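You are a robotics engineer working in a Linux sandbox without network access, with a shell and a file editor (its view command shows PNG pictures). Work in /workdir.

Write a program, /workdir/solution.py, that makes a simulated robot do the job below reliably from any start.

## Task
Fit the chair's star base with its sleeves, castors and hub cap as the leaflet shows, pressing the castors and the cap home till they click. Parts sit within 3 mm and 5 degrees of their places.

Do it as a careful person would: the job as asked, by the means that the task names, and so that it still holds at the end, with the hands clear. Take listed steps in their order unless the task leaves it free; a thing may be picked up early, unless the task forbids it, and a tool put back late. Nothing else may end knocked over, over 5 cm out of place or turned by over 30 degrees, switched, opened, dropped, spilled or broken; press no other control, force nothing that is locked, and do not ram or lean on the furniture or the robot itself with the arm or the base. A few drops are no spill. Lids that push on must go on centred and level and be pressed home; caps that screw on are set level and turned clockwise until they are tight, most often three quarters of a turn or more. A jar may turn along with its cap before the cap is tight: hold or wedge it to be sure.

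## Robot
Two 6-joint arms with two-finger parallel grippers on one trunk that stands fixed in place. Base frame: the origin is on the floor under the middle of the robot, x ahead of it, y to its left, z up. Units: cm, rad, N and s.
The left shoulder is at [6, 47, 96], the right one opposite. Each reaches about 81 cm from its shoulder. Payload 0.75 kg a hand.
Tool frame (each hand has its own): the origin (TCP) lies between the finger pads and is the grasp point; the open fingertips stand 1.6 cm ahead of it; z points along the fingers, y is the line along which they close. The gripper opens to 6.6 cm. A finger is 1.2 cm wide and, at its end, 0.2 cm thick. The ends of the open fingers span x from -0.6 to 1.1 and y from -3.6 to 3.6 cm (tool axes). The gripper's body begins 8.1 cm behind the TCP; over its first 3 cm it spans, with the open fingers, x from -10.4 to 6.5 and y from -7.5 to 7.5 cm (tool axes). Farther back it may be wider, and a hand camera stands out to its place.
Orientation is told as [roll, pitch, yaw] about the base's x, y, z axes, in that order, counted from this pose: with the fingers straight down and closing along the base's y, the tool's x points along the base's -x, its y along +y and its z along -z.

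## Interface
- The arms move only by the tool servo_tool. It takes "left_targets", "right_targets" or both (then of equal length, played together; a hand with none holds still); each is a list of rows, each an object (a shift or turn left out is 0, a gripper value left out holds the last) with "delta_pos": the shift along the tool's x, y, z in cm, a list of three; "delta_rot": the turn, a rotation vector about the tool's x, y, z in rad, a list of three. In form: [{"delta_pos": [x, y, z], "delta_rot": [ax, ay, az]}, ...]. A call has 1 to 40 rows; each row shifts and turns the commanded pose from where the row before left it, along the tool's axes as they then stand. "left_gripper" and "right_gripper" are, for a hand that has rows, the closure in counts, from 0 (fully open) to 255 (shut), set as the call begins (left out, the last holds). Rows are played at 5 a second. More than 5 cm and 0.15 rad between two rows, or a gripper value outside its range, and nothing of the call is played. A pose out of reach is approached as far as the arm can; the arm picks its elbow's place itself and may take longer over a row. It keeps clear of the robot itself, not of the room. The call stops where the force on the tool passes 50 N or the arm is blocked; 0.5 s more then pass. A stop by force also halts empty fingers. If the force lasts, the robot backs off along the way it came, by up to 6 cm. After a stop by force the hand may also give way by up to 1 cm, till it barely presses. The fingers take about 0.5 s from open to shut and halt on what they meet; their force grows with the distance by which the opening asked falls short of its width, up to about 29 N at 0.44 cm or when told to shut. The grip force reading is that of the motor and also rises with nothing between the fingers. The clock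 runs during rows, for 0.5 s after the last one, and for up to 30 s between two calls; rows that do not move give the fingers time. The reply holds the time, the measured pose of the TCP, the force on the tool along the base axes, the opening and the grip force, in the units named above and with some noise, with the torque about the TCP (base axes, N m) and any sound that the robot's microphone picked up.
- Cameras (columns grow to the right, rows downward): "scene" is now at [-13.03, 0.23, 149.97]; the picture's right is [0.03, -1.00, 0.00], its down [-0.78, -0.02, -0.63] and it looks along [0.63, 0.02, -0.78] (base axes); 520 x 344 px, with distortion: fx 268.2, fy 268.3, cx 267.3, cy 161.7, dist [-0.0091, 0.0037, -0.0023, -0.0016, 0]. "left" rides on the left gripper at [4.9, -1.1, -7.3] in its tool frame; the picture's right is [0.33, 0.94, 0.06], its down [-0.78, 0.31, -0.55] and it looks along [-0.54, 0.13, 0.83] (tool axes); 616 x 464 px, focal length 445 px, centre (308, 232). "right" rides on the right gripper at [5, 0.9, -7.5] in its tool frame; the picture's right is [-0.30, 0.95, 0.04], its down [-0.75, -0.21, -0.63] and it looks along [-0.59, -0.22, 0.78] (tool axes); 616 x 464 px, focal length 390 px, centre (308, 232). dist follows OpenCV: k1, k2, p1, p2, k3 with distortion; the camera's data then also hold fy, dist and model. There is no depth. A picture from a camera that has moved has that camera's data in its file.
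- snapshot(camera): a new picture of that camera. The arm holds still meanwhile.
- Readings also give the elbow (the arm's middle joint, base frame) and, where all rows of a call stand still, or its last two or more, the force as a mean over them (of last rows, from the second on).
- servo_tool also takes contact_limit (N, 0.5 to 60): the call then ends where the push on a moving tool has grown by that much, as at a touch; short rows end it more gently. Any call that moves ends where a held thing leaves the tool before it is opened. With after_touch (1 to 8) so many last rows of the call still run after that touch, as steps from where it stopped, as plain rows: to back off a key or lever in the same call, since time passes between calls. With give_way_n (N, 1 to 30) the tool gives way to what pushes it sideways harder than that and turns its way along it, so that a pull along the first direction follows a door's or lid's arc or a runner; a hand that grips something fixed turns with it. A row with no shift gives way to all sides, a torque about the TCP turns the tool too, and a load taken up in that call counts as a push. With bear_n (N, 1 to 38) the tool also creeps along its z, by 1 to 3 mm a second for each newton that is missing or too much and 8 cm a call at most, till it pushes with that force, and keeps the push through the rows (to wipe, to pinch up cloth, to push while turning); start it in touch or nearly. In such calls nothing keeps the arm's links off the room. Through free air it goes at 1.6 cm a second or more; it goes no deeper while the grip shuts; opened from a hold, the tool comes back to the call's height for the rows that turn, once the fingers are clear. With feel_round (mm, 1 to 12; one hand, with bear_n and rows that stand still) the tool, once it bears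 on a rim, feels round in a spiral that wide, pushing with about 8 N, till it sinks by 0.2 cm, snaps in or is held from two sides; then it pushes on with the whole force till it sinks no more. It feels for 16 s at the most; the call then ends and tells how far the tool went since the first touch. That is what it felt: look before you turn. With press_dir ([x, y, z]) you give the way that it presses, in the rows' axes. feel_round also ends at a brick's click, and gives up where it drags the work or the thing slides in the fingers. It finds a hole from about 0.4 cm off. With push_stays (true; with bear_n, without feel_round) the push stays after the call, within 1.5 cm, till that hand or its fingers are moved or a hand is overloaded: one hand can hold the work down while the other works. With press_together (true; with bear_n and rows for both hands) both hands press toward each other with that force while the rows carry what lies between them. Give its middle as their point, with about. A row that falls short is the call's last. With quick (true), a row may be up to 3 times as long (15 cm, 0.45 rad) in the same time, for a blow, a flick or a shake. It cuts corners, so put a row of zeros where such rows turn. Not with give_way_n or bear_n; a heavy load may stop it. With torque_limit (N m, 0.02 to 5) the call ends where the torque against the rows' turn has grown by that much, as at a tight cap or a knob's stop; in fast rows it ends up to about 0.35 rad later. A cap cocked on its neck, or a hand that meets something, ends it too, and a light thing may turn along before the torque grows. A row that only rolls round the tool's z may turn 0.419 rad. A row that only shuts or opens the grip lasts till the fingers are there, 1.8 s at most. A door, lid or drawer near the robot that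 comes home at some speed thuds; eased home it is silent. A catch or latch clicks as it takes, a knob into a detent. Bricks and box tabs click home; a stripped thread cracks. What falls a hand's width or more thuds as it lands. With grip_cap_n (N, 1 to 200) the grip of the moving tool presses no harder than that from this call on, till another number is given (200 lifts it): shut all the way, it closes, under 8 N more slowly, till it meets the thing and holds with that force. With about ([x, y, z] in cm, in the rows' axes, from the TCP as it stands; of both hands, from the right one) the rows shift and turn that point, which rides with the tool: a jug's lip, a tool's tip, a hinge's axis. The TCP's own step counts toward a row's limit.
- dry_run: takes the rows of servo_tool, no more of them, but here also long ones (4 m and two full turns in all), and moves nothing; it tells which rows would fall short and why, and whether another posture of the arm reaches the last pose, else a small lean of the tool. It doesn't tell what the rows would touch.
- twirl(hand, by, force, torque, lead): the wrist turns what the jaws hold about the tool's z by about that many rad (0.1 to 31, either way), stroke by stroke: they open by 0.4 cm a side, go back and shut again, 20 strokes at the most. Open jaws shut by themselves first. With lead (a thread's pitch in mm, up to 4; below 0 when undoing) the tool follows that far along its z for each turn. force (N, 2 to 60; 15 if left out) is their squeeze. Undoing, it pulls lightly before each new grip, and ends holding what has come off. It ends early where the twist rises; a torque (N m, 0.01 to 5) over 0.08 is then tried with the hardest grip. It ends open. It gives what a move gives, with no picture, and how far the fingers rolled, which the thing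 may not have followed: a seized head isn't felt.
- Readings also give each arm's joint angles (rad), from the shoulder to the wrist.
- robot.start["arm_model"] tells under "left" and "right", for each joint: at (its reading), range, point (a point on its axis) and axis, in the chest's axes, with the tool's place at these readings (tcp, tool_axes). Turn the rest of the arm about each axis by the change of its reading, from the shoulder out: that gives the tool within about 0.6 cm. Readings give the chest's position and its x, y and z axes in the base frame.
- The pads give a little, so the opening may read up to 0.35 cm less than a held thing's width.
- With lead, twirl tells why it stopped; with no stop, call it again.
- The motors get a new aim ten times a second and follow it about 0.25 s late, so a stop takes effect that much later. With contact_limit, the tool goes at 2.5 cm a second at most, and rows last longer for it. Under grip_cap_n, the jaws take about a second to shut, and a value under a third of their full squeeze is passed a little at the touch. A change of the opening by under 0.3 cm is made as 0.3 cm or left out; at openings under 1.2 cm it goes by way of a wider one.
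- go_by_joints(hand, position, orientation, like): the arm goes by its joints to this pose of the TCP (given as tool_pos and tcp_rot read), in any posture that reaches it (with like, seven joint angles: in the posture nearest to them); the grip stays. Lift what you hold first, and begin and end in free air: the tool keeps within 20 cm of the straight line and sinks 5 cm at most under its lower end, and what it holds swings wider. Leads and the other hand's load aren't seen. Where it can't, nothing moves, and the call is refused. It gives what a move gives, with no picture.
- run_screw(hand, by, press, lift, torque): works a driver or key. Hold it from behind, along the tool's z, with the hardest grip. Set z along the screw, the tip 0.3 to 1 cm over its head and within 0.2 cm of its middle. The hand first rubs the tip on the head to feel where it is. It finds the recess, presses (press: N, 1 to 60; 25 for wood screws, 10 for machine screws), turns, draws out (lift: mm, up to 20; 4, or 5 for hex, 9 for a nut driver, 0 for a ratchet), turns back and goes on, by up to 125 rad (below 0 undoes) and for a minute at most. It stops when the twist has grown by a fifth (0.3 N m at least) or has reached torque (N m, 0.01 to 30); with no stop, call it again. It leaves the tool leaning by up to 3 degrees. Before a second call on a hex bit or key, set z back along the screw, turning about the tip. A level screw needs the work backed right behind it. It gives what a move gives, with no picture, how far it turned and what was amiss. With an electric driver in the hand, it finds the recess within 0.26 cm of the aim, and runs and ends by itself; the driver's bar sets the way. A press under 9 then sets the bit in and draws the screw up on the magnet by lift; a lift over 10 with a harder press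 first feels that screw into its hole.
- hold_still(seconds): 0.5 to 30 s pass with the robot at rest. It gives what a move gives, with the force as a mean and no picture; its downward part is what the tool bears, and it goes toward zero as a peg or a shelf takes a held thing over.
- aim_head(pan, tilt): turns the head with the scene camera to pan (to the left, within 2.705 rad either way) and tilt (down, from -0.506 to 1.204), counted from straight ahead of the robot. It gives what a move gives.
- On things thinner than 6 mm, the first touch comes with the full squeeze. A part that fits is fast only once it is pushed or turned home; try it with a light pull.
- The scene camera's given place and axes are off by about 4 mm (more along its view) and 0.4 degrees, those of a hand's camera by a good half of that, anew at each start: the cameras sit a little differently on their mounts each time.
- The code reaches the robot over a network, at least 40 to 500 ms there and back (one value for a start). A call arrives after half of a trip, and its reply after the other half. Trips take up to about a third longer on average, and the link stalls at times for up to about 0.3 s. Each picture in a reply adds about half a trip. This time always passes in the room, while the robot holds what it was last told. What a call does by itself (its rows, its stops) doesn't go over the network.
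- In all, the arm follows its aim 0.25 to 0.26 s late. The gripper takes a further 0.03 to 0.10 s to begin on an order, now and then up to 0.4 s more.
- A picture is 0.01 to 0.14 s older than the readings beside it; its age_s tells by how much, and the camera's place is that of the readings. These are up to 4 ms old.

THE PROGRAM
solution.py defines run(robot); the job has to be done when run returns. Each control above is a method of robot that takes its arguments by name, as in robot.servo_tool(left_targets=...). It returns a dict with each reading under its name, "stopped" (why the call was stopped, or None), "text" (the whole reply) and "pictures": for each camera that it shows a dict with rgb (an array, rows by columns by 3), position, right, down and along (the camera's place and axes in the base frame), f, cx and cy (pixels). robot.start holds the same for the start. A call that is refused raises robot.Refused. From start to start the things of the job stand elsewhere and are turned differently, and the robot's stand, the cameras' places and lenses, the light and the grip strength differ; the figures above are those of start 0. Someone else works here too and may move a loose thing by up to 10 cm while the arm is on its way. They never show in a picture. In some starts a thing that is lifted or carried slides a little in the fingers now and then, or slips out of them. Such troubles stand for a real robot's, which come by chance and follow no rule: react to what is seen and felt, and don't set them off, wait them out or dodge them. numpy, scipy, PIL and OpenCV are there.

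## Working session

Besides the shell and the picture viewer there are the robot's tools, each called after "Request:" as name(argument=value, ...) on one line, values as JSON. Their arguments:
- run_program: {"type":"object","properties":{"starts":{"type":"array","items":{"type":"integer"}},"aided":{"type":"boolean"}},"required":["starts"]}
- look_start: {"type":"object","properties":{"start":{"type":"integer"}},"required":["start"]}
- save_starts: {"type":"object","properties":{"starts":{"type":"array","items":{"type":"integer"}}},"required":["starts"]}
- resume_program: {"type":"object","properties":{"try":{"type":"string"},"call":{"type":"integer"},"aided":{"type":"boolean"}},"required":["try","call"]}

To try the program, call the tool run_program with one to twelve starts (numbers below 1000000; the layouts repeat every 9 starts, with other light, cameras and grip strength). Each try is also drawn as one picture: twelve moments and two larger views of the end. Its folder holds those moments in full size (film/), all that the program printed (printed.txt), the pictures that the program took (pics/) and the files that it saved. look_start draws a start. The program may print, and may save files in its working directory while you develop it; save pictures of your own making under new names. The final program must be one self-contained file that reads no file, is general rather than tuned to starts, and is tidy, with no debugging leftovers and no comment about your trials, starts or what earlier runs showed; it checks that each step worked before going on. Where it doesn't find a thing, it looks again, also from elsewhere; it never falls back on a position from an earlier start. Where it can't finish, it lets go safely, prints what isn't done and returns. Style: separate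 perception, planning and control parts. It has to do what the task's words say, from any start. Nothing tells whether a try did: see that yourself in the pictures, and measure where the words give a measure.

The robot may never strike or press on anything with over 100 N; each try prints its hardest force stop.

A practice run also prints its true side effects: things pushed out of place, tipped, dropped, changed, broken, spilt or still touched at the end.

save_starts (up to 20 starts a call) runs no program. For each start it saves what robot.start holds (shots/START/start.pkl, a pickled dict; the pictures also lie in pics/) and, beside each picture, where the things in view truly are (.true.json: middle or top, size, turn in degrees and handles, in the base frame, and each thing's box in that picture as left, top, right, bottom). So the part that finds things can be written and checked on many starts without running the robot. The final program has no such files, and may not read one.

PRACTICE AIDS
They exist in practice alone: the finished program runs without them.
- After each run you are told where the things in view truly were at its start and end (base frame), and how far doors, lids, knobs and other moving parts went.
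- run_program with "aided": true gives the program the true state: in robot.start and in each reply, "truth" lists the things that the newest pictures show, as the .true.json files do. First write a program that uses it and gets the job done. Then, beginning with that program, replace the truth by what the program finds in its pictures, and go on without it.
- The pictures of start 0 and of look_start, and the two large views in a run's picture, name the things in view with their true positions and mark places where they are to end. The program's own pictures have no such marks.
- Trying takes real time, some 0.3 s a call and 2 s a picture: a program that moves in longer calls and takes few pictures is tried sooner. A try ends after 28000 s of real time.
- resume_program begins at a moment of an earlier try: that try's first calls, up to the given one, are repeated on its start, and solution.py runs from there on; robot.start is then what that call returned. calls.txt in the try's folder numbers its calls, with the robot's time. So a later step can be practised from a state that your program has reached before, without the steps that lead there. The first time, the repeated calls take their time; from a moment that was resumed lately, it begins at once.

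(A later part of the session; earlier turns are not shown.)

```bash
cd /workdir && mkdir -p tmp && python3 -c "
import pickle,cv2,numpy as np,json
ims=[]
for s in range(18):
    d=pickle.load(open(f'shots/{s}/start.pkl','rb'))
    ims.append(d['pictures']['scene']['rgb'][:,:,::-1])
    if s<9: continue
    if s==9: print(d['text'], d.keys())
    T={}
    for c in ['scene','left','right']:
        for t in json.load(open(f'shots/{s}/pics/000_{c}.true.json'))['things']:
            T[(t['name'],tuple(t['centre']))]=t
    print('---',s,d.get('head pan, tilt'),d['pictures']['scene']['position'],[ (d['pictures'][c]['f'],d['pictures'][c]['rgb'].shape) for c in ['scene','left','right']],d['chest position'])
    for k in sorted(T): 
        t=T[k];print('  ',t['name'],t['centre'],t['size'],t['yaw'],t['tilt'],t['foot_top_z'])
for j in range(2):
  cv2.imwrite(f'tmp/m{j}.png',np.vstack([np.hstack(ims[9*j+3*i:9*j+3*i+3]) for i in range(3)]))
"
```

```text
t: 0.0
left_tool_pos: [26.7, 11.42, 106.36]
left_tcp_rot: [0.01, 0.007, 0.0]
left_wrist_force: [-0.2, 0.5, 0.5]
left_ft_torque: [0.04, 0.0, 0.0]
left_finger_gap: 6.59
left_grasp_force: 0.1
left_joint angles: [1.044, 0.188, 0.0, 1.314, 0.002, 1.649, 1.042]
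left_elbow: [11.79, 37.11, 124.29]
right_tool_pos: [34.45, -8.23, 101.43]
right_tcp_rot: [-0.012, 0.007, 0.0]
right_wrist_force: [0.0, -1.0, 0.3]
right_ft_torque: [-0.02, 0.04, -0.02]
right_finger_gap: 6.59
right_grasp_force: 0.0
right_joint angles: [0.937, 0.45, 0.0, 1.089, 0.0, 1.618, 0.937]
right_elbow: [16.89, -32.19, 120.39]
chest position: [-0.01, -0.0, 95.99]
chest axes: [[1.0, -0.0003, 0.0], [0.0003, 1.0, 0.0], [0.0, 0.0, 1.0]] dict_keys(['stopped', 'text', 't', 'left_tool_pos', 'left_tcp_rot', 'left_wrist_force', 'left_ft_torque', 'left_finger_gap', 'left_grasp_force', 'left_joint angles', 'left_elbow', 'right_tool_pos', 'right_tcp_rot', 'right_wrist_force', 'right_ft_torque', 'right_finger_gap', 'right_grasp_force', 'right_joint angles', 'right_elbow', 'chest position', 'chest axes', 'pictures', 'arm_model'])
--- 9 None [ 16.99 -19.03 230.55] [(459.2, (344, 520, 3)), (468.7, (464, 616, 3)), (464.3, (464, 616, 3))] [-0.01, -0.0, 95.99]
   castor sleeve [42.6, 50.1, 76.6] [2.3, 2.2, 3.0] -95.0 0 [75.1, 78.2]
   castor sleeve [47.9, 50.7, 76.6] [2.3, 2.2, 3.0] -87.0 0 [75.1, 78.2]
   castor sleeve [52.4, 50.6, 76.6] [2.3, 2.2, 3.0] -90.0 0 [75.1, 78.2]
   castor sleeve [56.4, 49.7, 76.6] [2.3, 2.2, 3.0] -101.0 0 [75.1, 78.2]
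   castor sleeve [64.5, 50.3, 76.6] [2.3, 2.2, 3.0] -84.0 0 [75.1, 78.2]
   hub cap [40.2, 62.0, 75.1] [5.7, 5.7, 2.2] 100.0 0 [74.0, 76.2]
   star base [61.0, 17.1, 76.5] [49.1, 46.9, 5.1] -92.0 0 [74.0, 79.0]
   twin castor [47.6, -25.4, 78.5] [5.0, 4.5, 8.1] 2.0 4 [74.3, 82.8]
   twin castor [48.0, -34.8, 78.5] [5.0, 4.5, 8.1] 2.0 4 [74.3, 82.8]
   twin castor [57.3, -25.0, 78.5] [5.0, 4.5, 8.1] 2.0 4 [74.3, 82.8]
   twin castor [57.7, -34.4, 78.5] [5.0, 4.5, 8.1] 2.0 4 [74.3, 82.8]
   twin castor [67.1, -24.7, 78.5] [5.0, 4.5, 8.1] 2.0 4 [74.3, 82.8]
--- 10 [0.127, 0.77] [-12.47   1.07 150.95] [(239.6, (344, 520, 3)), (399.3, (464, 616, 3)), (483.0, (464, 616, 3))] [0.0, 0.0, 96.01]
   castor sleeve [30.2, 37.1, 76.3] [2.4, 2.3, 3.1] -73.0 0 [74.7, 77.8]
   castor sleeve [38.7, 36.6, 76.3] [2.4, 2.3, 3.1] -106.0 0 [74.7, 77.8]
   castor sleeve [42.5, 36.0, 76.3] [2.4, 2.3, 3.1] -102.0 0 [74.7, 77.8]
   castor sleeve [46.5, 36.5, 76.3] [2.4, 2.3, 3.1] -82.0 0 [74.7, 77.8]
   castor sleeve [53.0, 35.9, 76.3] [2.4, 2.3, 3.1] -72.0 0 [74.7, 77.8]
   hub cap [38.4, 51.4, 74.6] [5.8, 5.8, 2.3] 106.0 0 [73.5, 75.8]
   star base [53.3, 0.7, 76.1] [50.6, 48.4, 5.2] -89.0 0 [73.5, 78.7]
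   twin castor [35.0, -36.2, 78.2] [5.2, 4.7, 8.3] 0.0 4 [73.9, 82.6]
   twin castor [35.1, -45.9, 78.2] [5.2, 4.7, 8.3] 0.0 4 [73.9, 82.6]
   twin castor [45.0, -36.2, 78.2] [5.2, 4.7, 8.3] 0.0 4 [73.9, 82.6]
   twin castor [45.1, -45.8, 78.2] [5.2, 4.7, 8.3] 0.0 4 [73.9, 82.6]
   twin castor [55.1, -36.1, 78.2] [5.2, 4.7, 8.3] 0.0 4 [73.9, 82.6]
--- 11 [0.237, 0.895] [-13.26   1.79 149.94] [(202.5, (344, 520, 3)), (456.7, (464, 616, 3)), (397.7, (464, 616, 3))] [-0.01, -0.01, 96.01]
   castor sleeve [29.1, 41.6, 77.5] [2.3, 2.2, 3.0] -74.0 0 [76.0, 79.0]
   castor sleeve [36.2, 39.6, 77.5] [2.3, 2.2, 3.0] -81.0 0 [76.0, 79.0]
   castor sleeve [42.3, 40.0, 77.5] [2.3, 2.2, 3.0] -69.0 0 [76.0, 79.0]
   castor sleeve [45.7, 41.9, 77.5] [2.3, 2.2, 3.0] -94.0 0 [76.0, 79.0]
   castor sleeve [52.8, 45.0, 77.5] [2.3, 2.2, 3.0] -78.0 0 [76.0, 79.0]
   hub cap [29.8, 49.5, 75.9] [5.6, 5.6, 2.2] 99.0 0 [74.8, 77.0]
   star base [52.1, 8.3, 77.4] [48.7, 46.6, 5.0] -86.0 0 [74.8, 79.9]
   twin castor [41.6, -32.7, 79.4] [5.0, 4.5, 8.0] 6.0 4 [75.2, 83.6]
   twin castor [42.5, -41.9, 79.4] [5.0, 4.5, 8.0] 6.0 4 [75.2, 83.6]
   twin castor [51.2, -31.7, 79.4] [5.0, 4.5, 8.0] 6.0 4 [75.2, 83.6]
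   twin castor [52.2, -40.9, 79.4] [5.0, 4.5, 8.0] 6.0 4 [75.2, 83.6]
   twin castor [60.8, -30.7, 79.4] [5.0, 4.5, 8.0] 6.0 4 [75.2, 83.6]
--- 12 [-0.201, 1.052] [-14.14  -1.34 148.82] [(240.5, (344, 520, 3)), (393.7, (464, 616, 3)), (463.9, (464, 616, 3))] [0.0, -0.01, 96.01]
   castor sleeve [42.4, 36.7, 76.1] [2.3, 2.1, 2.9] -86.0 0 [74.7, 77.6]
   castor sleeve [47.1, 33.3, 76.1] [2.3, 2.1, 2.9] -102.0 0 [74.7, 77.6]
   castor sleeve [51.2, 33.2, 76.1] [2.3, 2.1, 2.9] -81.0 0 [74.7, 77.6]
   castor sleeve [57.8, 32.9, 76.1] [2.3, 2.1, 2.9] -92.0 0 [74.7, 77.6]
   castor sleeve [62.2, 35.3, 76.1] [2.3, 2.1, 2.9] -102.0 0 [74.7, 77.6]
   hub cap [51.6, 40.7, 74.6] [5.4, 5.4, 2.1] 96.0 0 [73.5, 75.6]
   star base [53.2, 1.2, 76.0] [47.2, 45.1, 4.9] -97.0 0 [73.5, 78.4]
   twin castor [36.1, -47.5, 77.9] [4.8, 4.4, 7.8] -5.0 4 [73.9, 82.0]
   twin castor [37.0, -38.5, 77.9] [4.8, 4.4, 7.8] -5.0 4 [73.9, 82.0]
   twin castor [45.5, -48.4, 77.9] [4.8, 4.4, 7.8] -5.0 4 [73.9, 82.0]
   twin castor [46.3, -39.4, 77.9] [4.8, 4.4, 7.8] -5.0 4 [73.9, 82.0]
   twin castor [55.7, -40.3, 77.9] [4.8, 4.4, 7.8] -5.0 4 [73.9, 82.0]
--- 13 [-0.082, 0.899] [-13.09  -0.62 149.92] [(287.4, (344, 520, 3)), (423.3, (464, 616, 3)), (483.5, (464, 616, 3))] [0.01, 0.01, 95.98]
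   castor sleeve [34.8, 35.9, 76.3] [2.3, 2.2, 3.0] -103.0 0 [74.8, 77.8]
   castor sleeve [39.6, 35.8, 76.3] [2.3, 2.2, 3.0] -104.0 0 [74.8, 77.8]
   castor sleeve [45.1, 35.3, 76.3] [2.3, 2.2, 3.0] -106.0 0 [74.8, 77.8]
   castor sleeve [52.9, 33.7, 76.3] [2.3, 2.2, 3.0] -89.0 0 [74.8, 77.8]
   castor sleeve [58.5, 32.6, 76.3] [2.3, 2.2, 3.0] -92.0 0 [74.8, 77.8]
   hub cap [52.5, 39.3, 74.7] [5.5, 5.5, 2.1] 68.0 0 [73.6, 75.8]
   star base [51.3, -3.2, 76.1] [48.1, 46.0, 5.0] -85.0 0 [73.7, 78.6]
   twin castor [31.6, -49.1, 78.1] [4.9, 4.5, 7.9] -5.0 4 [74.0, 82.3]
   twin castor [32.3, -39.9, 78.1] [4.9, 4.5, 7.9] -5.0 4 [74.0, 82.3]
   twin castor [41.1, -49.9, 78.1] [4.9, 4.5, 7.9] -5.0 4 [74.0, 82.3]
   twin castor [41.9, -40.7, 78.1] [4.9, 4.5, 7.9] -5.0 4 [74.0, 82.3]
   twin castor [51.4, -41.5, 78.1] [4.9, 4.5, 7.9] -5.0 4 [74.0, 82.3]
--- 14 [-0.093, 0.925] [-13.25  -0.69 149.72] [(230.3, (344, 520, 3)), (388.4, (464, 616, 3)), (393.0, (464, 616, 3))] [0.01, -0.01, 96.01]
   castor sleeve [33.0, 33.6, 76.4] [2.4, 2.3, 3.1] -101.0 0 [74.9, 77.9]
   castor sleeve [40.2, 33.1, 76.4] [2.4, 2.3, 3.1] -85.0 0 [74.9, 77.9]
   castor sleeve [45.8, 37.0, 76.4] [2.4, 2.3, 3.1] -86.0 0 [74.9, 77.9]
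   castor sleeve [52.8, 34.6, 76.4] [2.4, 2.3, 3.1] -74.0 0 [74.9, 77.9]
   castor sleeve [58.1, 33.3, 76.4] [2.4, 2.3, 3.1] -81.0 0 [74.9, 77.9]
   hub cap [58.1, 47.2, 74.8] [5.8, 5.8, 2.2] 110.0 0 [73.7, 75.9]
   star base [49.3, -4.1, 76.2] [50.0, 47.8, 5.2] -96.0 0 [73.7, 78.8]
   twin castor [34.0, -48.4, 78.3] [5.1, 4.6, 8.2] -2.0 4 [74.0, 82.6]
   twin castor [34.4, -38.9, 78.3] [5.1, 4.6, 8.2] -2.0 4 [74.0, 82.6]
   twin castor [43.9, -48.9, 78.3] [5.1, 4.6, 8.2] -2.0 4 [74.0, 82.6]
   twin castor [44.3, -39.3, 78.3] [5.1, 4.6, 8.2] -2.0 4 [74.0, 82.6]
   twin castor [54.2, -39.8, 78.3] [5.1, 4.6, 8.2] -2.0 4 [74.0, 82.6]
--- 15 [0.031, 0.801] [-12.55   0.26 150.69] [(254.4, (344, 520, 3)), (437.4, (464, 616, 3)), (419.8, (464, 616, 3))] [0.01, -0.0, 95.99]
   castor sleeve [35.0, 32.2, 76.4] [2.4, 2.3, 3.1] -104.0 0 [74.8, 77.9]
   castor sleeve [41.5, 34.2, 76.4] [2.4, 2.3, 3.1] -83.0 0 [74.8, 77.9]
   castor sleeve [45.7, 36.5, 76.4] [2.4, 2.3, 3.1] -70.0 0 [74.8, 77.9]
   castor sleeve [51.9, 36.3, 76.4] [2.4, 2.3, 3.1] -82.0 0 [74.8, 77.9]
   castor sleeve [57.0, 37.1, 76.4] [2.4, 2.3, 3.1] -75.0 0 [74.8, 77.9]
   hub cap [53.5, 45.3, 74.7] [5.9, 5.9, 2.3] 55.0 0 [73.6, 75.9]
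   star base [53.4, -1.7, 76.2] [50.9, 48.7, 5.3] -89.0 0 [73.6, 78.8]
   twin castor [43.7, -39.7, 78.4] [5.2, 4.7, 8.4] 5.0 4 [74.0, 82.7]
   twin castor [44.6, -49.4, 78.4] [5.2, 4.7, 8.4] 5.0 4 [74.0, 82.7]
   twin castor [53.8, -38.9, 78.4] [5.2, 4.7, 8.4] 5.0 4 [74.0, 82.7]
   twin castor [54.6, -48.5, 78.4] [5.2, 4.7, 8.4] 5.0 4 [74.0, 82.7]
   twin castor [63.8, -38.0, 78.4] [5.2, 4.7, 8.4] 5.0 4 [74.0, 82.7]
--- 16 [-0.175, 0.92] [-13.3   -1.3  149.75] [(264.5, (344, 520, 3)), (400.1, (464, 616, 3)), (424.9, (464, 616, 3))] [0.02, -0.0, 95.99]
   castor sleeve [44.6, 43.8, 76.3] [2.3, 2.2, 3.0] -110.0 0 [74.8, 77.8]
   castor sleeve [49.7, 44.3, 76.3] [2.3, 2.2, 3.0] -89.0 0 [74.8, 77.8]
   castor sleeve [56.0, 44.0, 76.3] [2.3, 2.2, 3.0] -88.0 0 [74.8, 77.8]
   castor sleeve [64.2, 44.7, 76.3] [2.3, 2.2, 3.0] -91.0 0 [74.8, 77.8]
   castor sleeve [69.0, 45.0, 76.3] [2.3, 2.2, 3.0] -113.0 0 [74.8, 77.8]
   hub cap [68.3, 52.0, 74.7] [5.7, 5.7, 2.2] 136.0 0 [73.6, 75.8]
   star base [59.3, 11.0, 76.1] [49.2, 47.0, 5.1] -91.0 0 [73.6, 78.7]
   twin castor [44.6, -38.4, 78.2] [5.0, 4.6, 8.1] -3.0 4 [74.0, 82.4]
   twin castor [45.1, -29.0, 78.2] [5.0, 4.6, 8.1] -3.0 4 [74.0, 82.4]
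   twin castor [54.3, -38.9, 78.2] [5.0, 4.6, 8.1] -3.0 4 [74.0, 82.4]
   twin castor [54.8, -29.6, 78.2] [5.0, 4.6, 8.1] -3.0 4 [74.0, 82.4]
   twin castor [64.6, -30.1, 78.2] [5.0, 4.6, 8.1] -3.0 4 [74.0, 82.4]
--- 17 [0.195, 0.976] [-13.66   1.4  149.34] [(216.1, (344, 520, 3)), (440.3, (464, 616, 3)), (407.6, (464, 616, 3))] [0.0, 0.01, 96.01]
   castor sleeve [33.6, 47.1, 76.0] [2.4, 2.3, 3.1] -84.0 0 [74.5, 77.5]
   castor sleeve [40.4, 46.5, 76.0] [2.4, 2.3, 3.1] -87.0 0 [74.5, 77.5]
   castor sleeve [45.5, 46.6, 76.0] [2.4, 2.3, 3.1] -100.0 0 [74.5, 77.5]
   castor sleeve [49.5, 46.4, 76.0] [2.4, 2.3, 3.1] -91.0 0 [74.5, 77.5]
   castor sleeve [55.9, 46.8, 76.0] [2.4, 2.3, 3.1] -82.0 0 [74.5, 77.5]
   hub cap [47.1, 58.3, 74.4] [5.7, 5.7, 2.2] 100.0 0 [73.3, 75.5]
   star base [53.4, 12.5, 75.9] [49.8, 47.6, 5.1] -92.0 0 [73.3, 78.4]
   twin castor [35.5, -38.5, 77.9] [5.1, 4.6, 8.2] -1.0 4 [73.7, 82.2]
   twin castor [35.7, -29.0, 77.9] [5.1, 4.6, 8.2] -1.0 4 [73.7, 82.2]
   twin castor [45.4, -38.7, 77.9] [5.1, 4.6, 8.2] -1.0 4 [73.7, 82.2]
   twin castor [45.5, -29.2, 77.9] [5.1, 4.6, 8.2] -1.0 4 [73.7, 82.2]
   twin castor [55.4, -29.4, 77.9] [5.1, 4.6, 8.2] -1.0 4 [73.7, 82.2]
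```

View /workdir/tmp/m0.png

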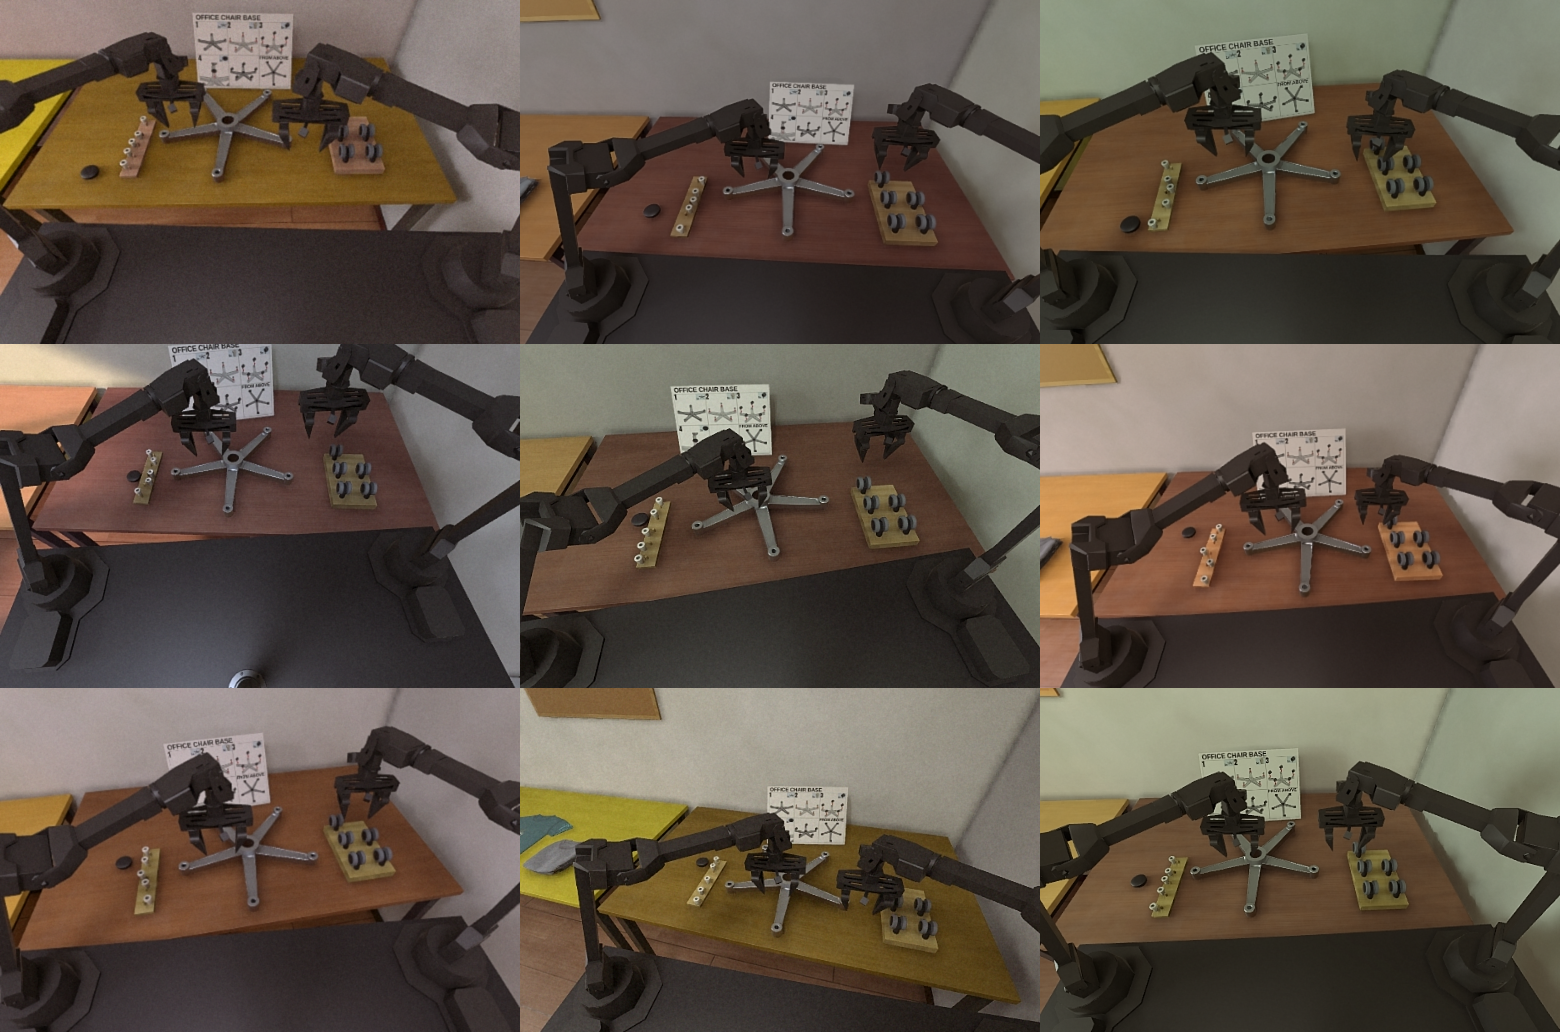

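View /workdir/tmp/m1.png

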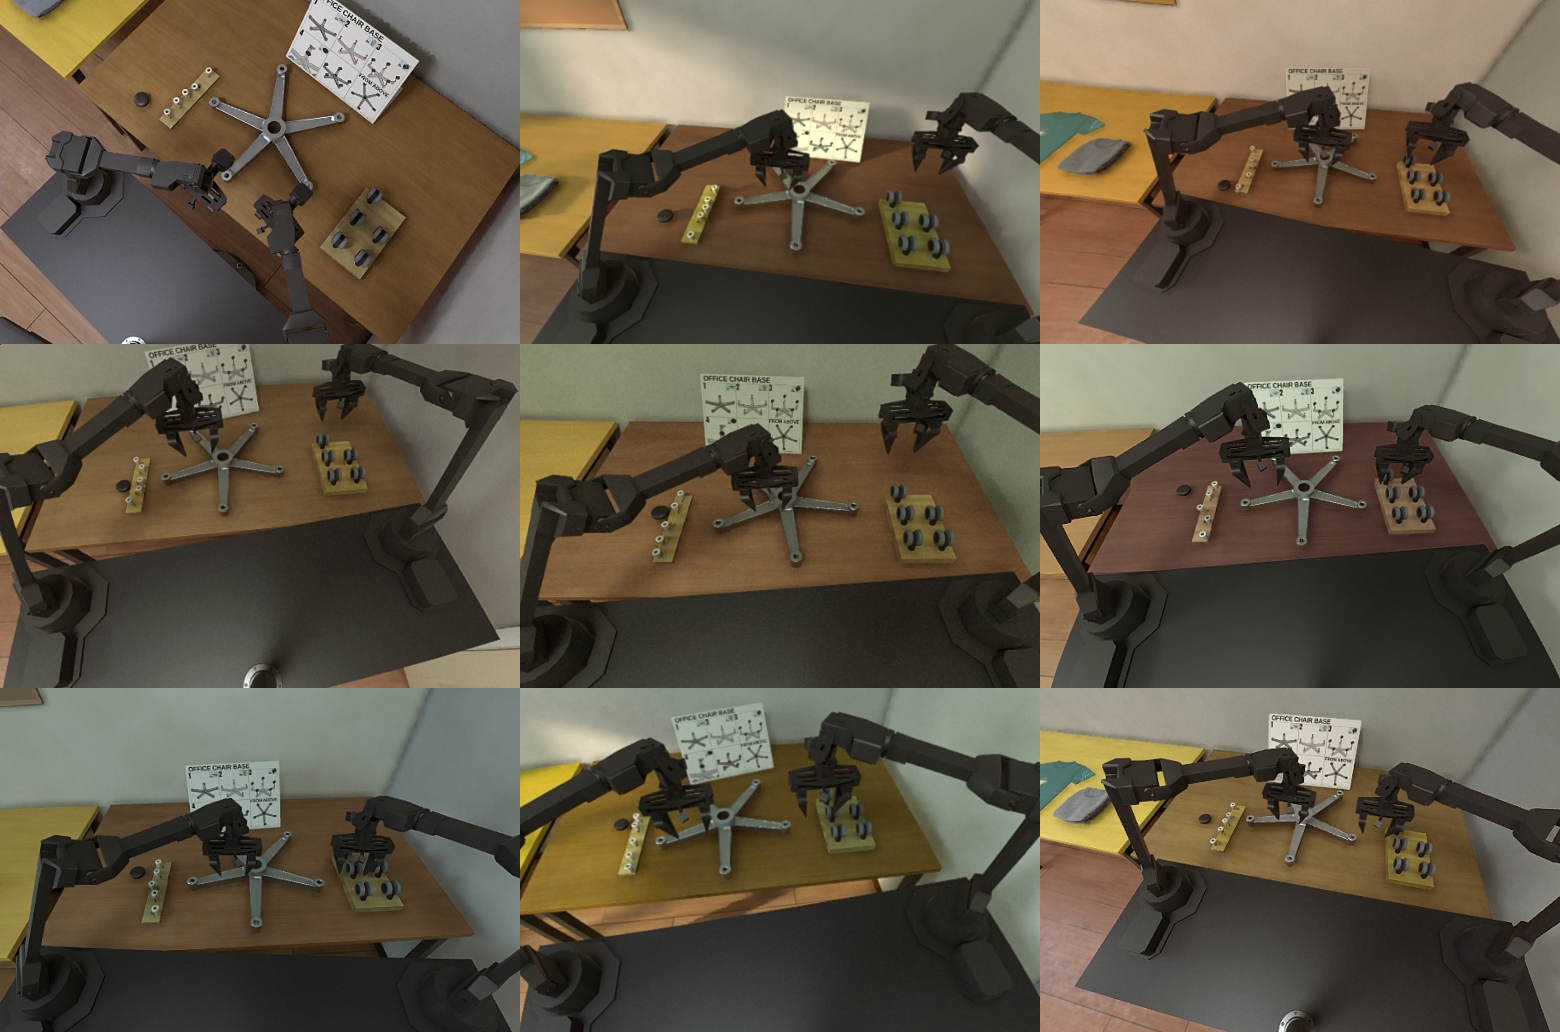

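Request:
save_starts(starts=[18,19,20,21,22,23,24,25,26,27,28,29,30,31,32,33,34,35,36,37])

```text
shots/18: start.pkl, pics/000_scene.true.json, pics/000_right.true.json, pics/000_left.true.json
shots/19: start.pkl, pics/000_scene.true.json, pics/000_right.true.json, pics/000_left.true.json
shots/20: start.pkl, pics/000_scene.true.json, pics/000_right.true.json, pics/000_left.true.json
shots/21: start.pkl, pics/000_scene.true.json, pics/000_right.true.json, pics/000_left.true.json
shots/22: start.pkl, pics/000_scene.true.json, pics/000_right.true.json, pics/000_left.true.json
shots/23: start.pkl, pics/000_scene.true.json, pics/000_right.true.json, pics/000_left.true.json
shots/24: start.pkl, pics/000_scene.true.json, pics/000_right.true.json, pics/000_left.true.json
shots/25: start.pkl, pics/000_scene.true.json, pics/000_right.true.json, pics/000_left.true.json
shots/26: start.pkl, pics/000_scene.true.json, pics/000_right.true.json, pics/000_left.true.json
shots/27: start.pkl, pics/000_scene.true.json, pics/000_right.true.json, pics/000_left.true.json
shots/28: start.pkl, pics/000_scene.true.json, pics/000_right.true.json, pics/000_left.true.json
shots/29: start.pkl, pics/000_scene.true.json, pics/000_right.true.json, pics/000_left.true.json
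shots/30: start.pkl, pics/000_scene.true.json, pics/000_right.true.json, pics/000_left.true.json
shots/31: start.pkl, pics/000_scene.true.json, pics/000_right.true.json, pics/000_left.true.json
shots/32: start.pkl, pics/000_scene.true.json, pics/000_right.true.json, pics/000_left.true.json
shots/33: start.pkl, pics/000_scene.true.json, pics/000_right.true.json, pics/000_left.true.json
shots/34: start.pkl, pics/000_scene.true.json, pics/000_right.true.json, pics/000_left.true.json
shots/35: start.pkl, pics/000_scene.true.json, pics/000_right.true.json, pics/000_left.true.json
shots/36: start.pkl, pics/000_scene.true.json, pics/000_right.true.json, pics/000_left.true.json
shots/37: start.pkl, pics/000_scene.true.json, pics/000_right.true.json, pics/000_left.true.json
```

Request:
save_starts(starts=[38,39,40,41,42,43,44,45,46,47,48,49,50,51,52,53,54,55,56,57])

```text
shots/38: start.pkl, pics/000_scene.true.json, pics/000_right.true.json, pics/000_left.true.json
shots/39: start.pkl, pics/000_scene.true.json, pics/000_right.true.json, pics/000_left.true.json
shots/40: start.pkl, pics/000_scene.true.json, pics/000_right.true.json, pics/000_left.true.json
shots/41: start.pkl, pics/000_scene.true.json, pics/000_right.true.json, pics/000_left.true.json
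shots/42: start.pkl, pics/000_scene.true.json, pics/000_right.true.json, pics/000_left.true.json
shots/43: start.pkl, pics/000_scene.true.json, pics/000_right.true.json, pics/000_left.true.json
shots/44: start.pkl, pics/000_scene.true.json, pics/000_right.true.json, pics/000_left.true.json
shots/45: start.pkl, pics/000_scene.true.json, pics/000_right.true.json, pics/000_left.true.json
shots/46: start.pkl, pics/000_scene.true.json, pics/000_right.true.json, pics/000_left.true.json
shots/47: start.pkl, pics/000_scene.true.json, pics/000_right.true.json, pics/000_left.true.json
shots/48: start.pkl, pics/000_scene.true.json, pics/000_right.true.json, pics/000_left.true.json
shots/49: start.pkl, pics/000_scene.true.json, pics/000_right.true.json, pics/000_left.true.json
shots/50: start.pkl, pics/000_scene.true.json, pics/000_right.true.json, pics/000_left.true.json
shots/51: start.pkl, pics/000_scene.true.json, pics/000_right.true.json, pics/000_left.true.json
shots/52: start.pkl, pics/000_scene.true.json, pics/000_right.true.json, pics/000_left.true.json
shots/53: start.pkl, pics/000_scene.true.json, pics/000_right.true.json, pics/000_left.true.json
shots/54: start.pkl, pics/000_scene.true.json, pics/000_right.true.json, pics/000_left.true.json
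shots/55: start.pkl, pics/000_scene.true.json, pics/000_right.true.json, pics/000_left.true.json
shots/56: start.pkl, pics/000_scene.true.json, pics/000_right.true.json, pics/000_left.true.json
shots/57: start.pkl, pics/000_scene.true.json, pics/000_right.true.json, pics/000_left.true.json
```

```bash
cd /workdir && python3 -c "
import pickle,cv2,numpy as np,json
np.set_printoptions(suppress=True,precision=2)
ims=[]
for s in range(58):
    d=pickle.load(open(f'shots/{s}/start.pkl','rb'))
    o=[]
    for h in ['left','right']:
        R=np.array(d['arm_model'][h]['tool_axes'])
        p=d['pictures'][h]
        o.append((R@(p['position']-np.array(d[h+'_tool_pos'])),R@p['along'],p['f'],p.get('dist')))
    sb=[t for t in json.load(open(f'shots/{s}/pics/000_scene.true.json'))['things'] if t['name']=='star base']
    print(s,d.get('head pan, tilt'),d['pictures']['scene']['position'],d['pictures']['scene']['f'],d['pictures']['scene'].get('model'),*o[0],*o[1],sb[0]['centre'] if sb else None, sb[0]['size'] if sb else None)
"
```

```text
0 [0.03, 0.892] [-13.03   0.23 149.97] 268.2 radial [ 4.92 -1.07 -7.26] [-0.54  0.13  0.83] 445.1 None [ 4.96  0.99 -7.46] [-0.59 -0.22  0.78] 389.8 None [61.0, 17.1, 76.5] [49.1, 46.9, 5.1]
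1 [0.059, 0.785] [-12.49   0.49 150.82] 245.1 radial [ 5.59 -1.53 -7.25] [-0.6   0.13  0.79] 430.1 None [ 4.7   1.74 -7.  ] [-0.57 -0.22  0.79] 465.9 None [53.3, 0.7, 76.1] [50.6, 48.4, 5.2]
2 [0.012, 0.853] [-12.82   0.09 150.27] 275.6 radial [ 5.18 -1.9  -7.31] [-0.51  0.11  0.85] 451.2 None [ 5.5   1.91 -7.39] [-0.5  -0.19  0.84] 475.5 None [52.1, 8.3, 77.4] [48.7, 46.6, 5.0]
3 [-0.068, 1.054] [-14.04  -0.46 148.8 ] 241.8 radial [ 4.96 -1.1  -7.33] [-0.62  0.11  0.78] 411.2 None [ 5.49  1.78 -7.25] [-0.56 -0.1   0.82] 456.5 None [53.2, 1.2, 76.0] [47.2, 45.1, 4.9]
4 [-0.176, 0.883] [-13.09  -1.35 150.04] 270.0 radial [ 4.74 -1.28 -6.87] [-0.63  0.2   0.75] 470.7 None [ 5.12  1.48 -7.17] [-0.56 -0.22  0.8 ] 422.9 None [51.3, -3.2, 76.1] [48.1, 46.0, 5.0]
5 [-0.072, 0.773] [-12.45  -0.6  150.91] 235.0 radial [ 5.33 -1.17 -7.26] [-0.5   0.2   0.84] 457.1 None [ 5.69  0.99 -7.4 ] [-0.54 -0.11  0.83] 481.0 None [49.3, -4.1, 76.2] [50.0, 47.8, 5.2]
6 [-0.082, 0.864] [-12.9   -0.64 150.19] 261.9 radial [ 4.94 -1.89 -7.15] [-0.56  0.18  0.81] 448.3 None [ 4.95  1.56 -7.01] [-0.54 -0.09  0.84] 415.8 None [53.4, -1.7, 76.2] [50.9, 48.7, 5.3]
7 [0.182, 0.721] [-12.33   1.54 151.36] 253.5 radial [ 4.82 -1.01 -7.31] [-0.55  0.09  0.83] 430.1 None [ 5.22  1.65 -7.24] [-0.5  -0.2   0.84] 460.3 None [59.3, 11.0, 76.1] [49.2, 47.0, 5.1]
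8 [-0.058, 0.831] [-12.72  -0.46 150.45] 246.7 radial [ 4.61 -1.2  -6.95] [-0.61  0.16  0.78] 396.7 None [ 4.65  0.8  -7.04] [-0.55 -0.17  0.81] 397.2 None [53.4, 12.5, 75.9] [49.8, 47.6, 5.1]
9 None [ 16.99 -19.03 230.55] 459.2 radial [ 4.47 -1.21 -7.03] [-0.57  0.2   0.8 ] 468.7 None [ 4.82  1.57 -7.46] [-0.54 -0.13  0.83] 464.3 None [61.0, 17.1, 76.5] [49.1, 46.9, 5.1]
10 [0.127, 0.77] [-12.47   1.07 150.95] 239.6 radial [ 4.21 -1.61 -6.78] [-0.53  0.2   0.83] 399.3 None [ 4.73  1.52 -7.1 ] [-0.53 -0.14  0.84] 483.0 None [53.3, 0.7, 76.1] [50.6, 48.4, 5.2]
11 [0.237, 0.895] [-13.26   1.79 149.94] 202.5 radial [ 5.11 -1.91 -7.02] [-0.58  0.19  0.79] 456.7 None [ 4.69  1.57 -6.92] [-0.57 -0.21  0.79] 397.7 None [52.1, 8.3, 77.4] [48.7, 46.6, 5.0]
12 [-0.201, 1.052] [-14.14  -1.34 148.82] 240.5 radial [ 5.16 -1.73 -7.02] [-0.61  0.17  0.77] 393.7 None [ 4.98  0.77 -7.15] [-0.55 -0.18  0.81] 463.9 None [53.2, 1.2, 76.0] [47.2, 45.1, 4.9]
13 [-0.082, 0.899] [-13.09  -0.62 149.92] 287.4 radial [ 5.19 -1.91 -7.36] [-0.52  0.12  0.84] 423.3 None [ 5.62  1.26 -7.38] [-0.54 -0.1   0.84] 483.5 None [51.3, -3.2, 76.1] [48.1, 46.0, 5.0]
14 [-0.093, 0.925] [-13.25  -0.69 149.72] 230.3 radial [ 5.31 -0.95 -7.35] [-0.6   0.18  0.78] 388.4 None [ 5.01  1.66 -6.85] [-0.58 -0.17  0.8 ] 393.0 None [49.3, -4.1, 76.2] [50.0, 47.8, 5.2]
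15 [0.031, 0.801] [-12.55   0.26 150.69] 254.4 radial [ 5.28 -0.77 -7.24] [-0.64  0.15  0.75] 437.4 None [ 4.71  1.64 -7.43] [-0.54 -0.14  0.83] 419.8 None [53.4, -1.7, 76.2] [50.9, 48.7, 5.3]
16 [-0.175, 0.92] [-13.3   -1.3  149.75] 264.5 radial [ 5.25 -1.31 -7.43] [-0.61  0.19  0.77] 400.1 None [ 4.93  1.53 -7.42] [-0.49 -0.2   0.85] 424.9 None [59.3, 11.0, 76.1] [49.2, 47.0, 5.1]
17 [0.195, 0.976] [-13.66   1.4  149.34] 216.1 radial [ 5.28 -1.2  -7.2 ] [-0.61  0.19  0.77] 440.3 None [ 5.09  1.88 -7.37] [-0.65 -0.11  0.75] 407.6 None [53.4, 12.5, 75.9] [49.8, 47.6, 5.1]
18 [0.291, 0.7] [-12.47   2.46 151.53] 237.4 radial [ 5.16 -1.14 -7.14] [-0.56  0.16  0.81] 454.4 None [ 5.42  1.93 -7.29] [-0.57 -0.13  0.81] 466.2 None [61.0, 17.1, 76.5] [49.1, 46.9, 5.1]
19 [-0.045, 0.925] [-13.23  -0.34 149.72] 238.5 radial [ 4.54 -1.63 -7.14] [-0.54  0.08  0.84] 452.5 None [ 5.06  1.08 -7.45] [-0.64 -0.15  0.75] 486.6 None [53.3, 0.7, 76.1] [50.6, 48.4, 5.2]
20 [0.11, 0.822] [-12.7    0.88 150.52] 207.1 radial [ 5.21 -1.36 -6.97] [-0.64  0.14  0.76] 416.0 None [ 4.57  1.77 -7.09] [-0.62 -0.14  0.77] 420.4 None [52.1, 8.3, 77.4] [48.7, 46.6, 5.0]
21 [-0.122, 0.962] [-13.48  -0.89 149.45] 274.1 radial [ 5.55 -0.87 -7.38] [-0.54  0.15  0.83] 454.8 None [ 5.25  0.99 -7.25] [-0.63 -0.18  0.76] 458.6 None [53.2, 1.2, 76.0] [47.2, 45.1, 4.9]
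22 [-0.12, 0.763] [-12.43  -1.   151.01] 243.9 radial [ 4.67 -1.5  -6.94] [-0.54  0.19  0.82] 397.1 None [ 5.05  1.85 -7.41] [-0.62 -0.1   0.78] 451.8 None [51.3, -3.2, 76.1] [48.1, 46.0, 5.0]
23 [-0.014, 0.969] [-13.47  -0.09 149.4 ] 278.1 radial [ 5.18 -1.94 -7.36] [-0.57  0.15  0.81] 449.2 None [ 5.21  1.52 -6.94] [-0.63 -0.16  0.76] 437.3 None [49.3, -4.1, 76.2] [50.0, 47.8, 5.2]
24 [-0.218, 0.965] [-13.48  -1.59 149.21] 233.8 radial [ 4.53 -0.68 -6.83] [-0.53  0.13  0.84] 405.5 None [ 4.45  1.35 -6.92] [-0.56 -0.22  0.8 ] 388.9 None [53.4, -1.7, 76.2] [50.9, 48.7, 5.3]
25 [-0.077, 0.841] [-12.78  -0.61 150.37] 243.2 radial [ 4.86 -1.41 -6.87] [-0.55  0.2   0.81] 423.3 None [ 5.42  1.06 -6.87] [-0.56 -0.15  0.82] 427.5 None [59.3, 11.0, 76.1] [49.2, 47.0, 5.1]
26 [-0.077, 0.963] [-13.46  -0.55 149.44] 223.1 radial [ 5.51 -1.8  -7.44] [-0.63  0.2   0.75] 400.1 None [ 5.33  1.1  -7.13] [-0.53 -0.09  0.84] 396.8 None [53.4, 12.5, 75.9] [49.8, 47.6, 5.1]
27 [0.051, 0.941] [-13.32   0.38 149.6 ] 277.9 radial [ 4.7  -1.54 -6.93] [-0.63  0.19  0.76] 384.5 None [ 4.42  1.41 -6.95] [-0.64 -0.13  0.76] 386.7 None [61.0, 17.1, 76.5] [49.1, 46.9, 5.1]
28 None [  7.98 -65.91 184.7 ] 393.1 radial [ 4.98 -1.74 -7.37] [-0.53  0.19  0.83] 467.6 None [ 5.79  1.08 -7.45] [-0.63 -0.2   0.75] 403.1 None [53.3, 0.7, 76.1] [50.6, 48.4, 5.2]
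29 [0.037, 0.749] [-12.32   0.31 151.12] 252.3 radial [ 5.33 -1.4  -6.95] [-0.62  0.2   0.76] 434.7 None [ 4.92  1.84 -7.16] [-0.51 -0.16  0.85] 454.4 None [52.1, 8.3, 77.4] [48.7, 46.6, 5.0]
30 [-0.077, 0.887] [-13.02  -0.59 150.  ] 261.7 radial [ 4.68 -1.52 -7.39] [-0.51  0.17  0.85] 424.0 None [ 5.43  1.91 -7.27] [-0.52 -0.13  0.85] 399.8 None [53.2, 1.2, 76.0] [47.2, 45.1, 4.9]
31 [-0.12, 0.958] [-13.47  -0.88 149.47] 238.1 radial [ 4.73 -1.7  -6.89] [-0.52  0.1   0.85] 431.2 None [ 5.1   1.06 -6.98] [-0.51 -0.17  0.84] 450.7 None [51.3, -3.2, 76.1] [48.1, 46.0, 5.0]
32 [0.03, 1.075] [-14.16   0.2  148.67] 222.0 radial [ 4.65 -0.84 -7.17] [-0.58  0.12  0.8 ] 478.3 None [ 4.7   1.78 -7.16] [-0.61 -0.15  0.78] 431.9 None [49.3, -4.1, 76.2] [50.0, 47.8, 5.2]
33 [0.04, 0.932] [-13.26   0.3  149.66] 223.4 radial [ 4.65 -1.61 -6.88] [-0.57  0.12  0.82] 473.6 None [ 5.39  0.98 -6.95] [-0.59 -0.13  0.8 ] 406.2 None [53.4, -1.7, 76.2] [50.9, 48.7, 5.3]
34 [0.065, 1.007] [-13.73   0.45 149.12] 212.3 radial [ 5.36 -1.67 -7.05] [-0.54  0.07  0.84] 445.7 None [ 5.18  1.09 -7.  ] [-0.52 -0.16  0.84] 409.6 None [59.3, 11.0, 76.1] [49.2, 47.0, 5.1]
35 [-0.019, 0.974] [-13.5   -0.13 149.36] 287.4 radial [ 4.77 -1.38 -6.8 ] [-0.6   0.18  0.78] 405.2 None [ 4.81  1.44 -7.05] [-0.56 -0.11  0.82] 436.7 None [53.4, 12.5, 75.9] [49.8, 47.6, 5.1]
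36 [0.14, 0.705] [-12.21   1.19 151.49] 214.0 radial [ 5.36 -1.52 -7.43] [-0.57  0.16  0.81] 411.5 None [ 5.06  1.36 -7.25] [-0.65 -0.14  0.75] 458.7 None [61.0, 17.1, 76.5] [49.1, 46.9, 5.1]
37 [-0.143, 0.798] [-12.62  -1.15 150.71] 221.2 radial [ 4.72 -1.34 -7.29] [-0.59  0.23  0.78] 476.4 None [ 4.61  0.71 -6.96] [-0.58 -0.09  0.81] 430.2 None [53.3, 0.7, 76.1] [50.6, 48.4, 5.2]
38 [0.113, 0.934] [-13.32   0.84 149.65] 278.5 radial [ 4.94 -0.93 -7.26] [-0.65  0.1   0.75] 405.7 None [ 4.81  1.15 -7.04] [-0.54 -0.12  0.83] 461.3 None [52.1, 8.3, 77.4] [48.7, 46.6, 5.0]
39 [-0.099, 1.023] [-13.85  -0.69 149.01] 221.9 radial [ 4.94 -1.04 -6.83] [-0.54  0.11  0.84] 409.7 None [ 5.08  1.56 -7.2 ] [-0.65 -0.11  0.75] 415.3 None [53.2, 1.2, 76.0] [47.2, 45.1, 4.9]
40 [-0.173, 1.023] [-13.91  -1.18 149.02] 248.0 radial [ 5.13 -1.79 -6.89] [-0.54  0.09  0.84] 409.0 None [ 4.79  1.58 -7.42] [-0.53 -0.13  0.84] 477.5 None [51.3, -3.2, 76.1] [48.1, 46.0, 5.0]
41 [-0.005, 0.869] [-12.9   -0.04 150.14] 275.2 radial [ 4.84 -1.35 -7.28] [-0.63  0.17  0.76] 422.6 None [ 5.05  1.05 -6.93] [-0.58 -0.21  0.79] 468.7 None [49.3, -4.1, 76.2] [50.0, 47.8, 5.2]
42 [-0.084, 0.822] [-12.68  -0.67 150.53] 251.2 radial [ 5.43 -1.09 -7.12] [-0.59  0.2   0.78] 472.4 None [ 4.84  0.91 -7.17] [-0.55 -0.18  0.81] 488.0 None [53.4, -1.7, 76.2] [50.9, 48.7, 5.3]
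43 [-0.079, 1.065] [-14.1   -0.52 148.74] 206.6 radial [ 5.39 -1.65 -7.09] [-0.62  0.15  0.77] 461.1 None [ 5.44  2.05 -7.35] [-0.56 -0.19  0.81] 419.3 None [59.3, 11.0, 76.1] [49.2, 47.0, 5.1]
44 [-0.079, 0.806] [-12.6   -0.63 150.65] 219.1 radial [ 5.25 -1.61 -7.08] [-0.53  0.11  0.84] 410.7 None [ 5.38  2.08 -7.42] [-0.59 -0.18  0.79] 403.0 None [53.4, 12.5, 75.9] [49.8, 47.6, 5.1]
45 [0.216, 0.71] [-12.35   1.83 151.44] 254.2 radial [ 5.11 -1.35 -7.19] [-0.6   0.13  0.79] 403.7 None [ 5.24  1.21 -7.2 ] [-0.56 -0.11  0.82] 390.3 None [61.0, 17.1, 76.5] [49.1, 46.9, 5.1]
46 [-0.038, 0.796] [-12.54  -0.3  150.73] 287.0 radial [ 5.04 -0.73 -7.31] [-0.57  0.13  0.81] 479.6 None [ 4.69  1.65 -7.  ] [-0.59 -0.18  0.79] 436.9 None [53.3, 0.7, 76.1] [50.6, 48.4, 5.2]
47 [0.147, 1.068] [-14.18   0.96 148.71] 225.1 radial [ 5.4  -1.97 -7.21] [-0.61  0.19  0.77] 453.2 None [ 5.38  0.93 -6.85] [-0.55 -0.18  0.82] 442.4 None [52.1, 8.3, 77.4] [48.7, 46.6, 5.0]
48 [-0.169, 0.784] [-12.58  -1.39 150.84] 263.5 radial [ 5.19 -0.73 -6.87] [-0.54  0.16  0.82] 486.0 None [ 4.69  0.98 -6.86] [-0.5  -0.18  0.84] 487.0 None [53.2, 1.2, 76.0] [47.2, 45.1, 4.9]
49 [-0.194, 1.07] [-14.24  -1.26 148.7 ] 219.4 radial [ 5.47 -2.03 -7.3 ] [-0.63  0.14  0.76] 388.1 None [ 4.85  0.97 -7.37] [-0.61 -0.2   0.77] 434.2 None [51.3, -3.2, 76.1] [48.1, 46.0, 5.0]
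50 [-0.026, 1.077] [-14.18  -0.18 148.65] 216.4 radial [ 5.13 -1.8  -6.81] [-0.61  0.19  0.77] 420.5 None [ 5.39  1.44 -7.06] [-0.64 -0.12  0.76] 397.4 None [49.3, -4.1, 76.2] [50.0, 47.8, 5.2]
51 [-0.094, 0.846] [-12.81  -0.74 150.32] 285.8 radial [ 5.05 -1.7  -7.2 ] [-0.52  0.11  0.85] 393.9 None [ 5.27  0.87 -7.1 ] [-0.57 -0.15  0.81] 426.4 None [53.4, -1.7, 76.2] [50.9, 48.7, 5.3]
52 [0.07, 0.89] [-13.03   0.54 149.98] 221.5 radial [ 5.18 -1.17 -7.24] [-0.63  0.1   0.77] 390.2 None [ 4.92  1.73 -6.99] [-0.63 -0.22  0.75] 448.5 None [59.3, 11.0, 76.1] [49.2, 47.0, 5.1]
53 [-0.126, 0.887] [-13.05  -0.96 150.01] 212.1 radial [ 4.6  -1.07 -6.82] [-0.58  0.16  0.8 ] 486.4 None [ 4.78  1.68 -7.38] [-0.64 -0.12  0.76] 438.0 None [53.4, 12.5, 75.9] [49.8, 47.6, 5.1]
54 [0.272, 1.005] [-13.96   1.89 149.13] 236.4 radial [ 5.01 -1.54 -7.1 ] [-0.56  0.2   0.81] 425.0 None [ 4.66  1.11 -6.87] [-0.53 -0.13  0.84] 420.1 None [61.0, 17.1, 76.5] [49.1, 46.9, 5.1]
55 [0.061, 0.733] [-12.26   0.52 151.25] 221.1 radial [ 5.13 -0.86 -7.24] [-0.62  0.12  0.78] 428.5 None [ 5.27  1.95 -7.14] [-0.51 -0.15  0.85] 455.4 None [53.3, 0.7, 76.1] [50.6, 48.4, 5.2]
56 [0.099, 0.754] [-12.38   0.83 151.08] 264.6 radial [ 5.07 -1.44 -7.02] [-0.49  0.2   0.85] 397.8 None [ 4.81  1.66 -7.25] [-0.52 -0.16  0.84] 407.4 None [52.1, 8.3, 77.4] [48.7, 46.6, 5.0]
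57 [-0.044, 0.911] [-13.14  -0.33 149.83] 295.6 radial [ 4.67 -1.36 -7.11] [-0.5   0.18  0.85] 482.5 None [ 5.68  0.97 -7.35] [-0.59 -0.16  0.79] 384.8 None [53.2, 1.2, 76.0] [47.2, 45.1, 4.9]
```

```bash
mkdir -p /workdir/dev && cd /workdir/dev && cat > base0.py <<'EOF'
import pickle, numpy as np, cv2
from scipy.spatial.transform import Rotation as Rot
np.set_printoptions(suppress=True, precision=3, linewidth=200)
R0 = np.diag([-1.0, 1.0, -1.0])
def rpy2R(r): return Rot.from_euler('xyz', r).as_matrix() @ R0
def R2rpy(R): return Rot.from_matrix(R @ R0).as_euler('xyz')
LOG=[]
class Bot:
    def __init__(s, robot):
        s.r=robot; s.last=robot.start
        s.cmd={h:s.pose(h) for h in ('left','right')}
        LOG.append(('start',{},robot.start))
    def pose(s,h): return np.array(s.last[h+'_tool_pos'],float), rpy2R(s.last[h+'_tcp_rot'])
    def call(s,name,**k):
        rep=getattr(s.r,name)(**k)
        LOG.append((name,k,rep))
        if 'left_tool_pos' in rep: s.last=rep
        return rep
    def rows(s,h,p,R,step=3.0,rstep=0.13,n=None):
        p0,Ra=s.cmd[h]; p=np.array(p,float)
        rv=Rot.from_matrix(Ra.T@R).as_rotvec()
        n=n or max(1,int(np.ceil(max(np.linalg.norm(p-p0)/step,np.linalg.norm(rv)/rstep))))
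        out=[];Rc=Ra
        for i in range(n):
            out.append({'delta_pos':(Rc.T@(p-p0)/n).tolist(),'delta_rot':(rv/n).tolist()})
            Rc=Rc@Rot.from_rotvec(rv/n).as_matrix()
        s.cmd[h]=(p,R)
        return out
    def move(s,h,p,R=None,grip=None,step=3.0,still=0,n=None,**k):
        if R is None: R=s.cmd[h][1]
        rows=s.rows(h,p,R,step,n=n)+[{}]*still
        k[h+'_targets']=rows
        if grip is not None: k[h+'_gripper']=grip
        rep=s.call('servo_tool',**k)
        q,Q=s.pose(h)
        print(len(LOG)-1,h,'t',rep['t'],'cmd',np.array(p),'err',q-p,'rot',np.degrees(Rot.from_matrix(Q@R.T).as_rotvec()),'F',rep[h+'_wrist_force'],'gap',rep[h+'_finger_gap'],rep['stopped'],list(rep['pictures']))
        return rep
    def save(s):
        pickle.dump(LOG,open('log.pkl','wb'))
EOF
cat > e1.py <<'EOF'
def run(robot):
    b=Bot(robot)
    print([a for a in dir(robot) if not a.startswith('_')])
    print(robot.start.get('truth'))
    try:
        Y=lambda y,p=0:rpy2R([0,p,y])
        r=b.move('left',[35,35,100],Y(0)); print(r['text'])
        b.move('left',[35,35,100],Y(0))
        b.move('left',[35,35,100],Y(0))
        r=b.call('snapshot',camera='left'); print(r['text'], r.keys())
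        b.move('left',[38,36,88],Y(0))
        b.call('snapshot',camera='left')
        b.move('left',[38.7,36.6,82],Y(0))
        b.call('snapshot',camera='left')
        b.move('left',[38.4,51.4,84],Y(0))
        b.call('snapshot',camera='left')
        b.move('left',[50,20,100],Y(0))
        b.move('left',[62,0,102],Y(0,-0.35))
        b.call('snapshot',camera='left')
        b.move('left',[70,6,98],Y(0,-0.35))
        b.call('snapshot',camera='left')
        b.move('left',[70,-6,98],Y(0,-0.35))
        b.call('snapshot',camera='left')
        b.move('left',[70,-6,88],Y(0,-0.35))
        b.call('snapshot',camera='left')
        b.move('left',[70,6,88],Y(0,-0.35))
        b.call('snapshot',camera='left')
        b.move('left',[53,0,86],Y(0))
        b.call('snapshot',camera='left')
        b.move('left',[35,45,100],Y(0))
        b.move('right',[35,-36,95],Y(0))
        b.call('snapshot',camera='right')
        b.move('right',[35,-36,87],Y(0))
        b.call('snapshot',camera='right')
        b.move('right',[35,-34,87],Y(-1.57))
        b.call('snapshot',camera='right')
        b.move('right',[35,-28,84],Y(-1.57,-0.6))
        b.call('snapshot',camera='right')
        b.move('right',[35,-36,100],Y(0))
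        b.call('snapshot',camera='scene')
    finally:
        b.save()
EOF
cat base0.py e1.py > ../solution.py
```

```text
(no output)
```

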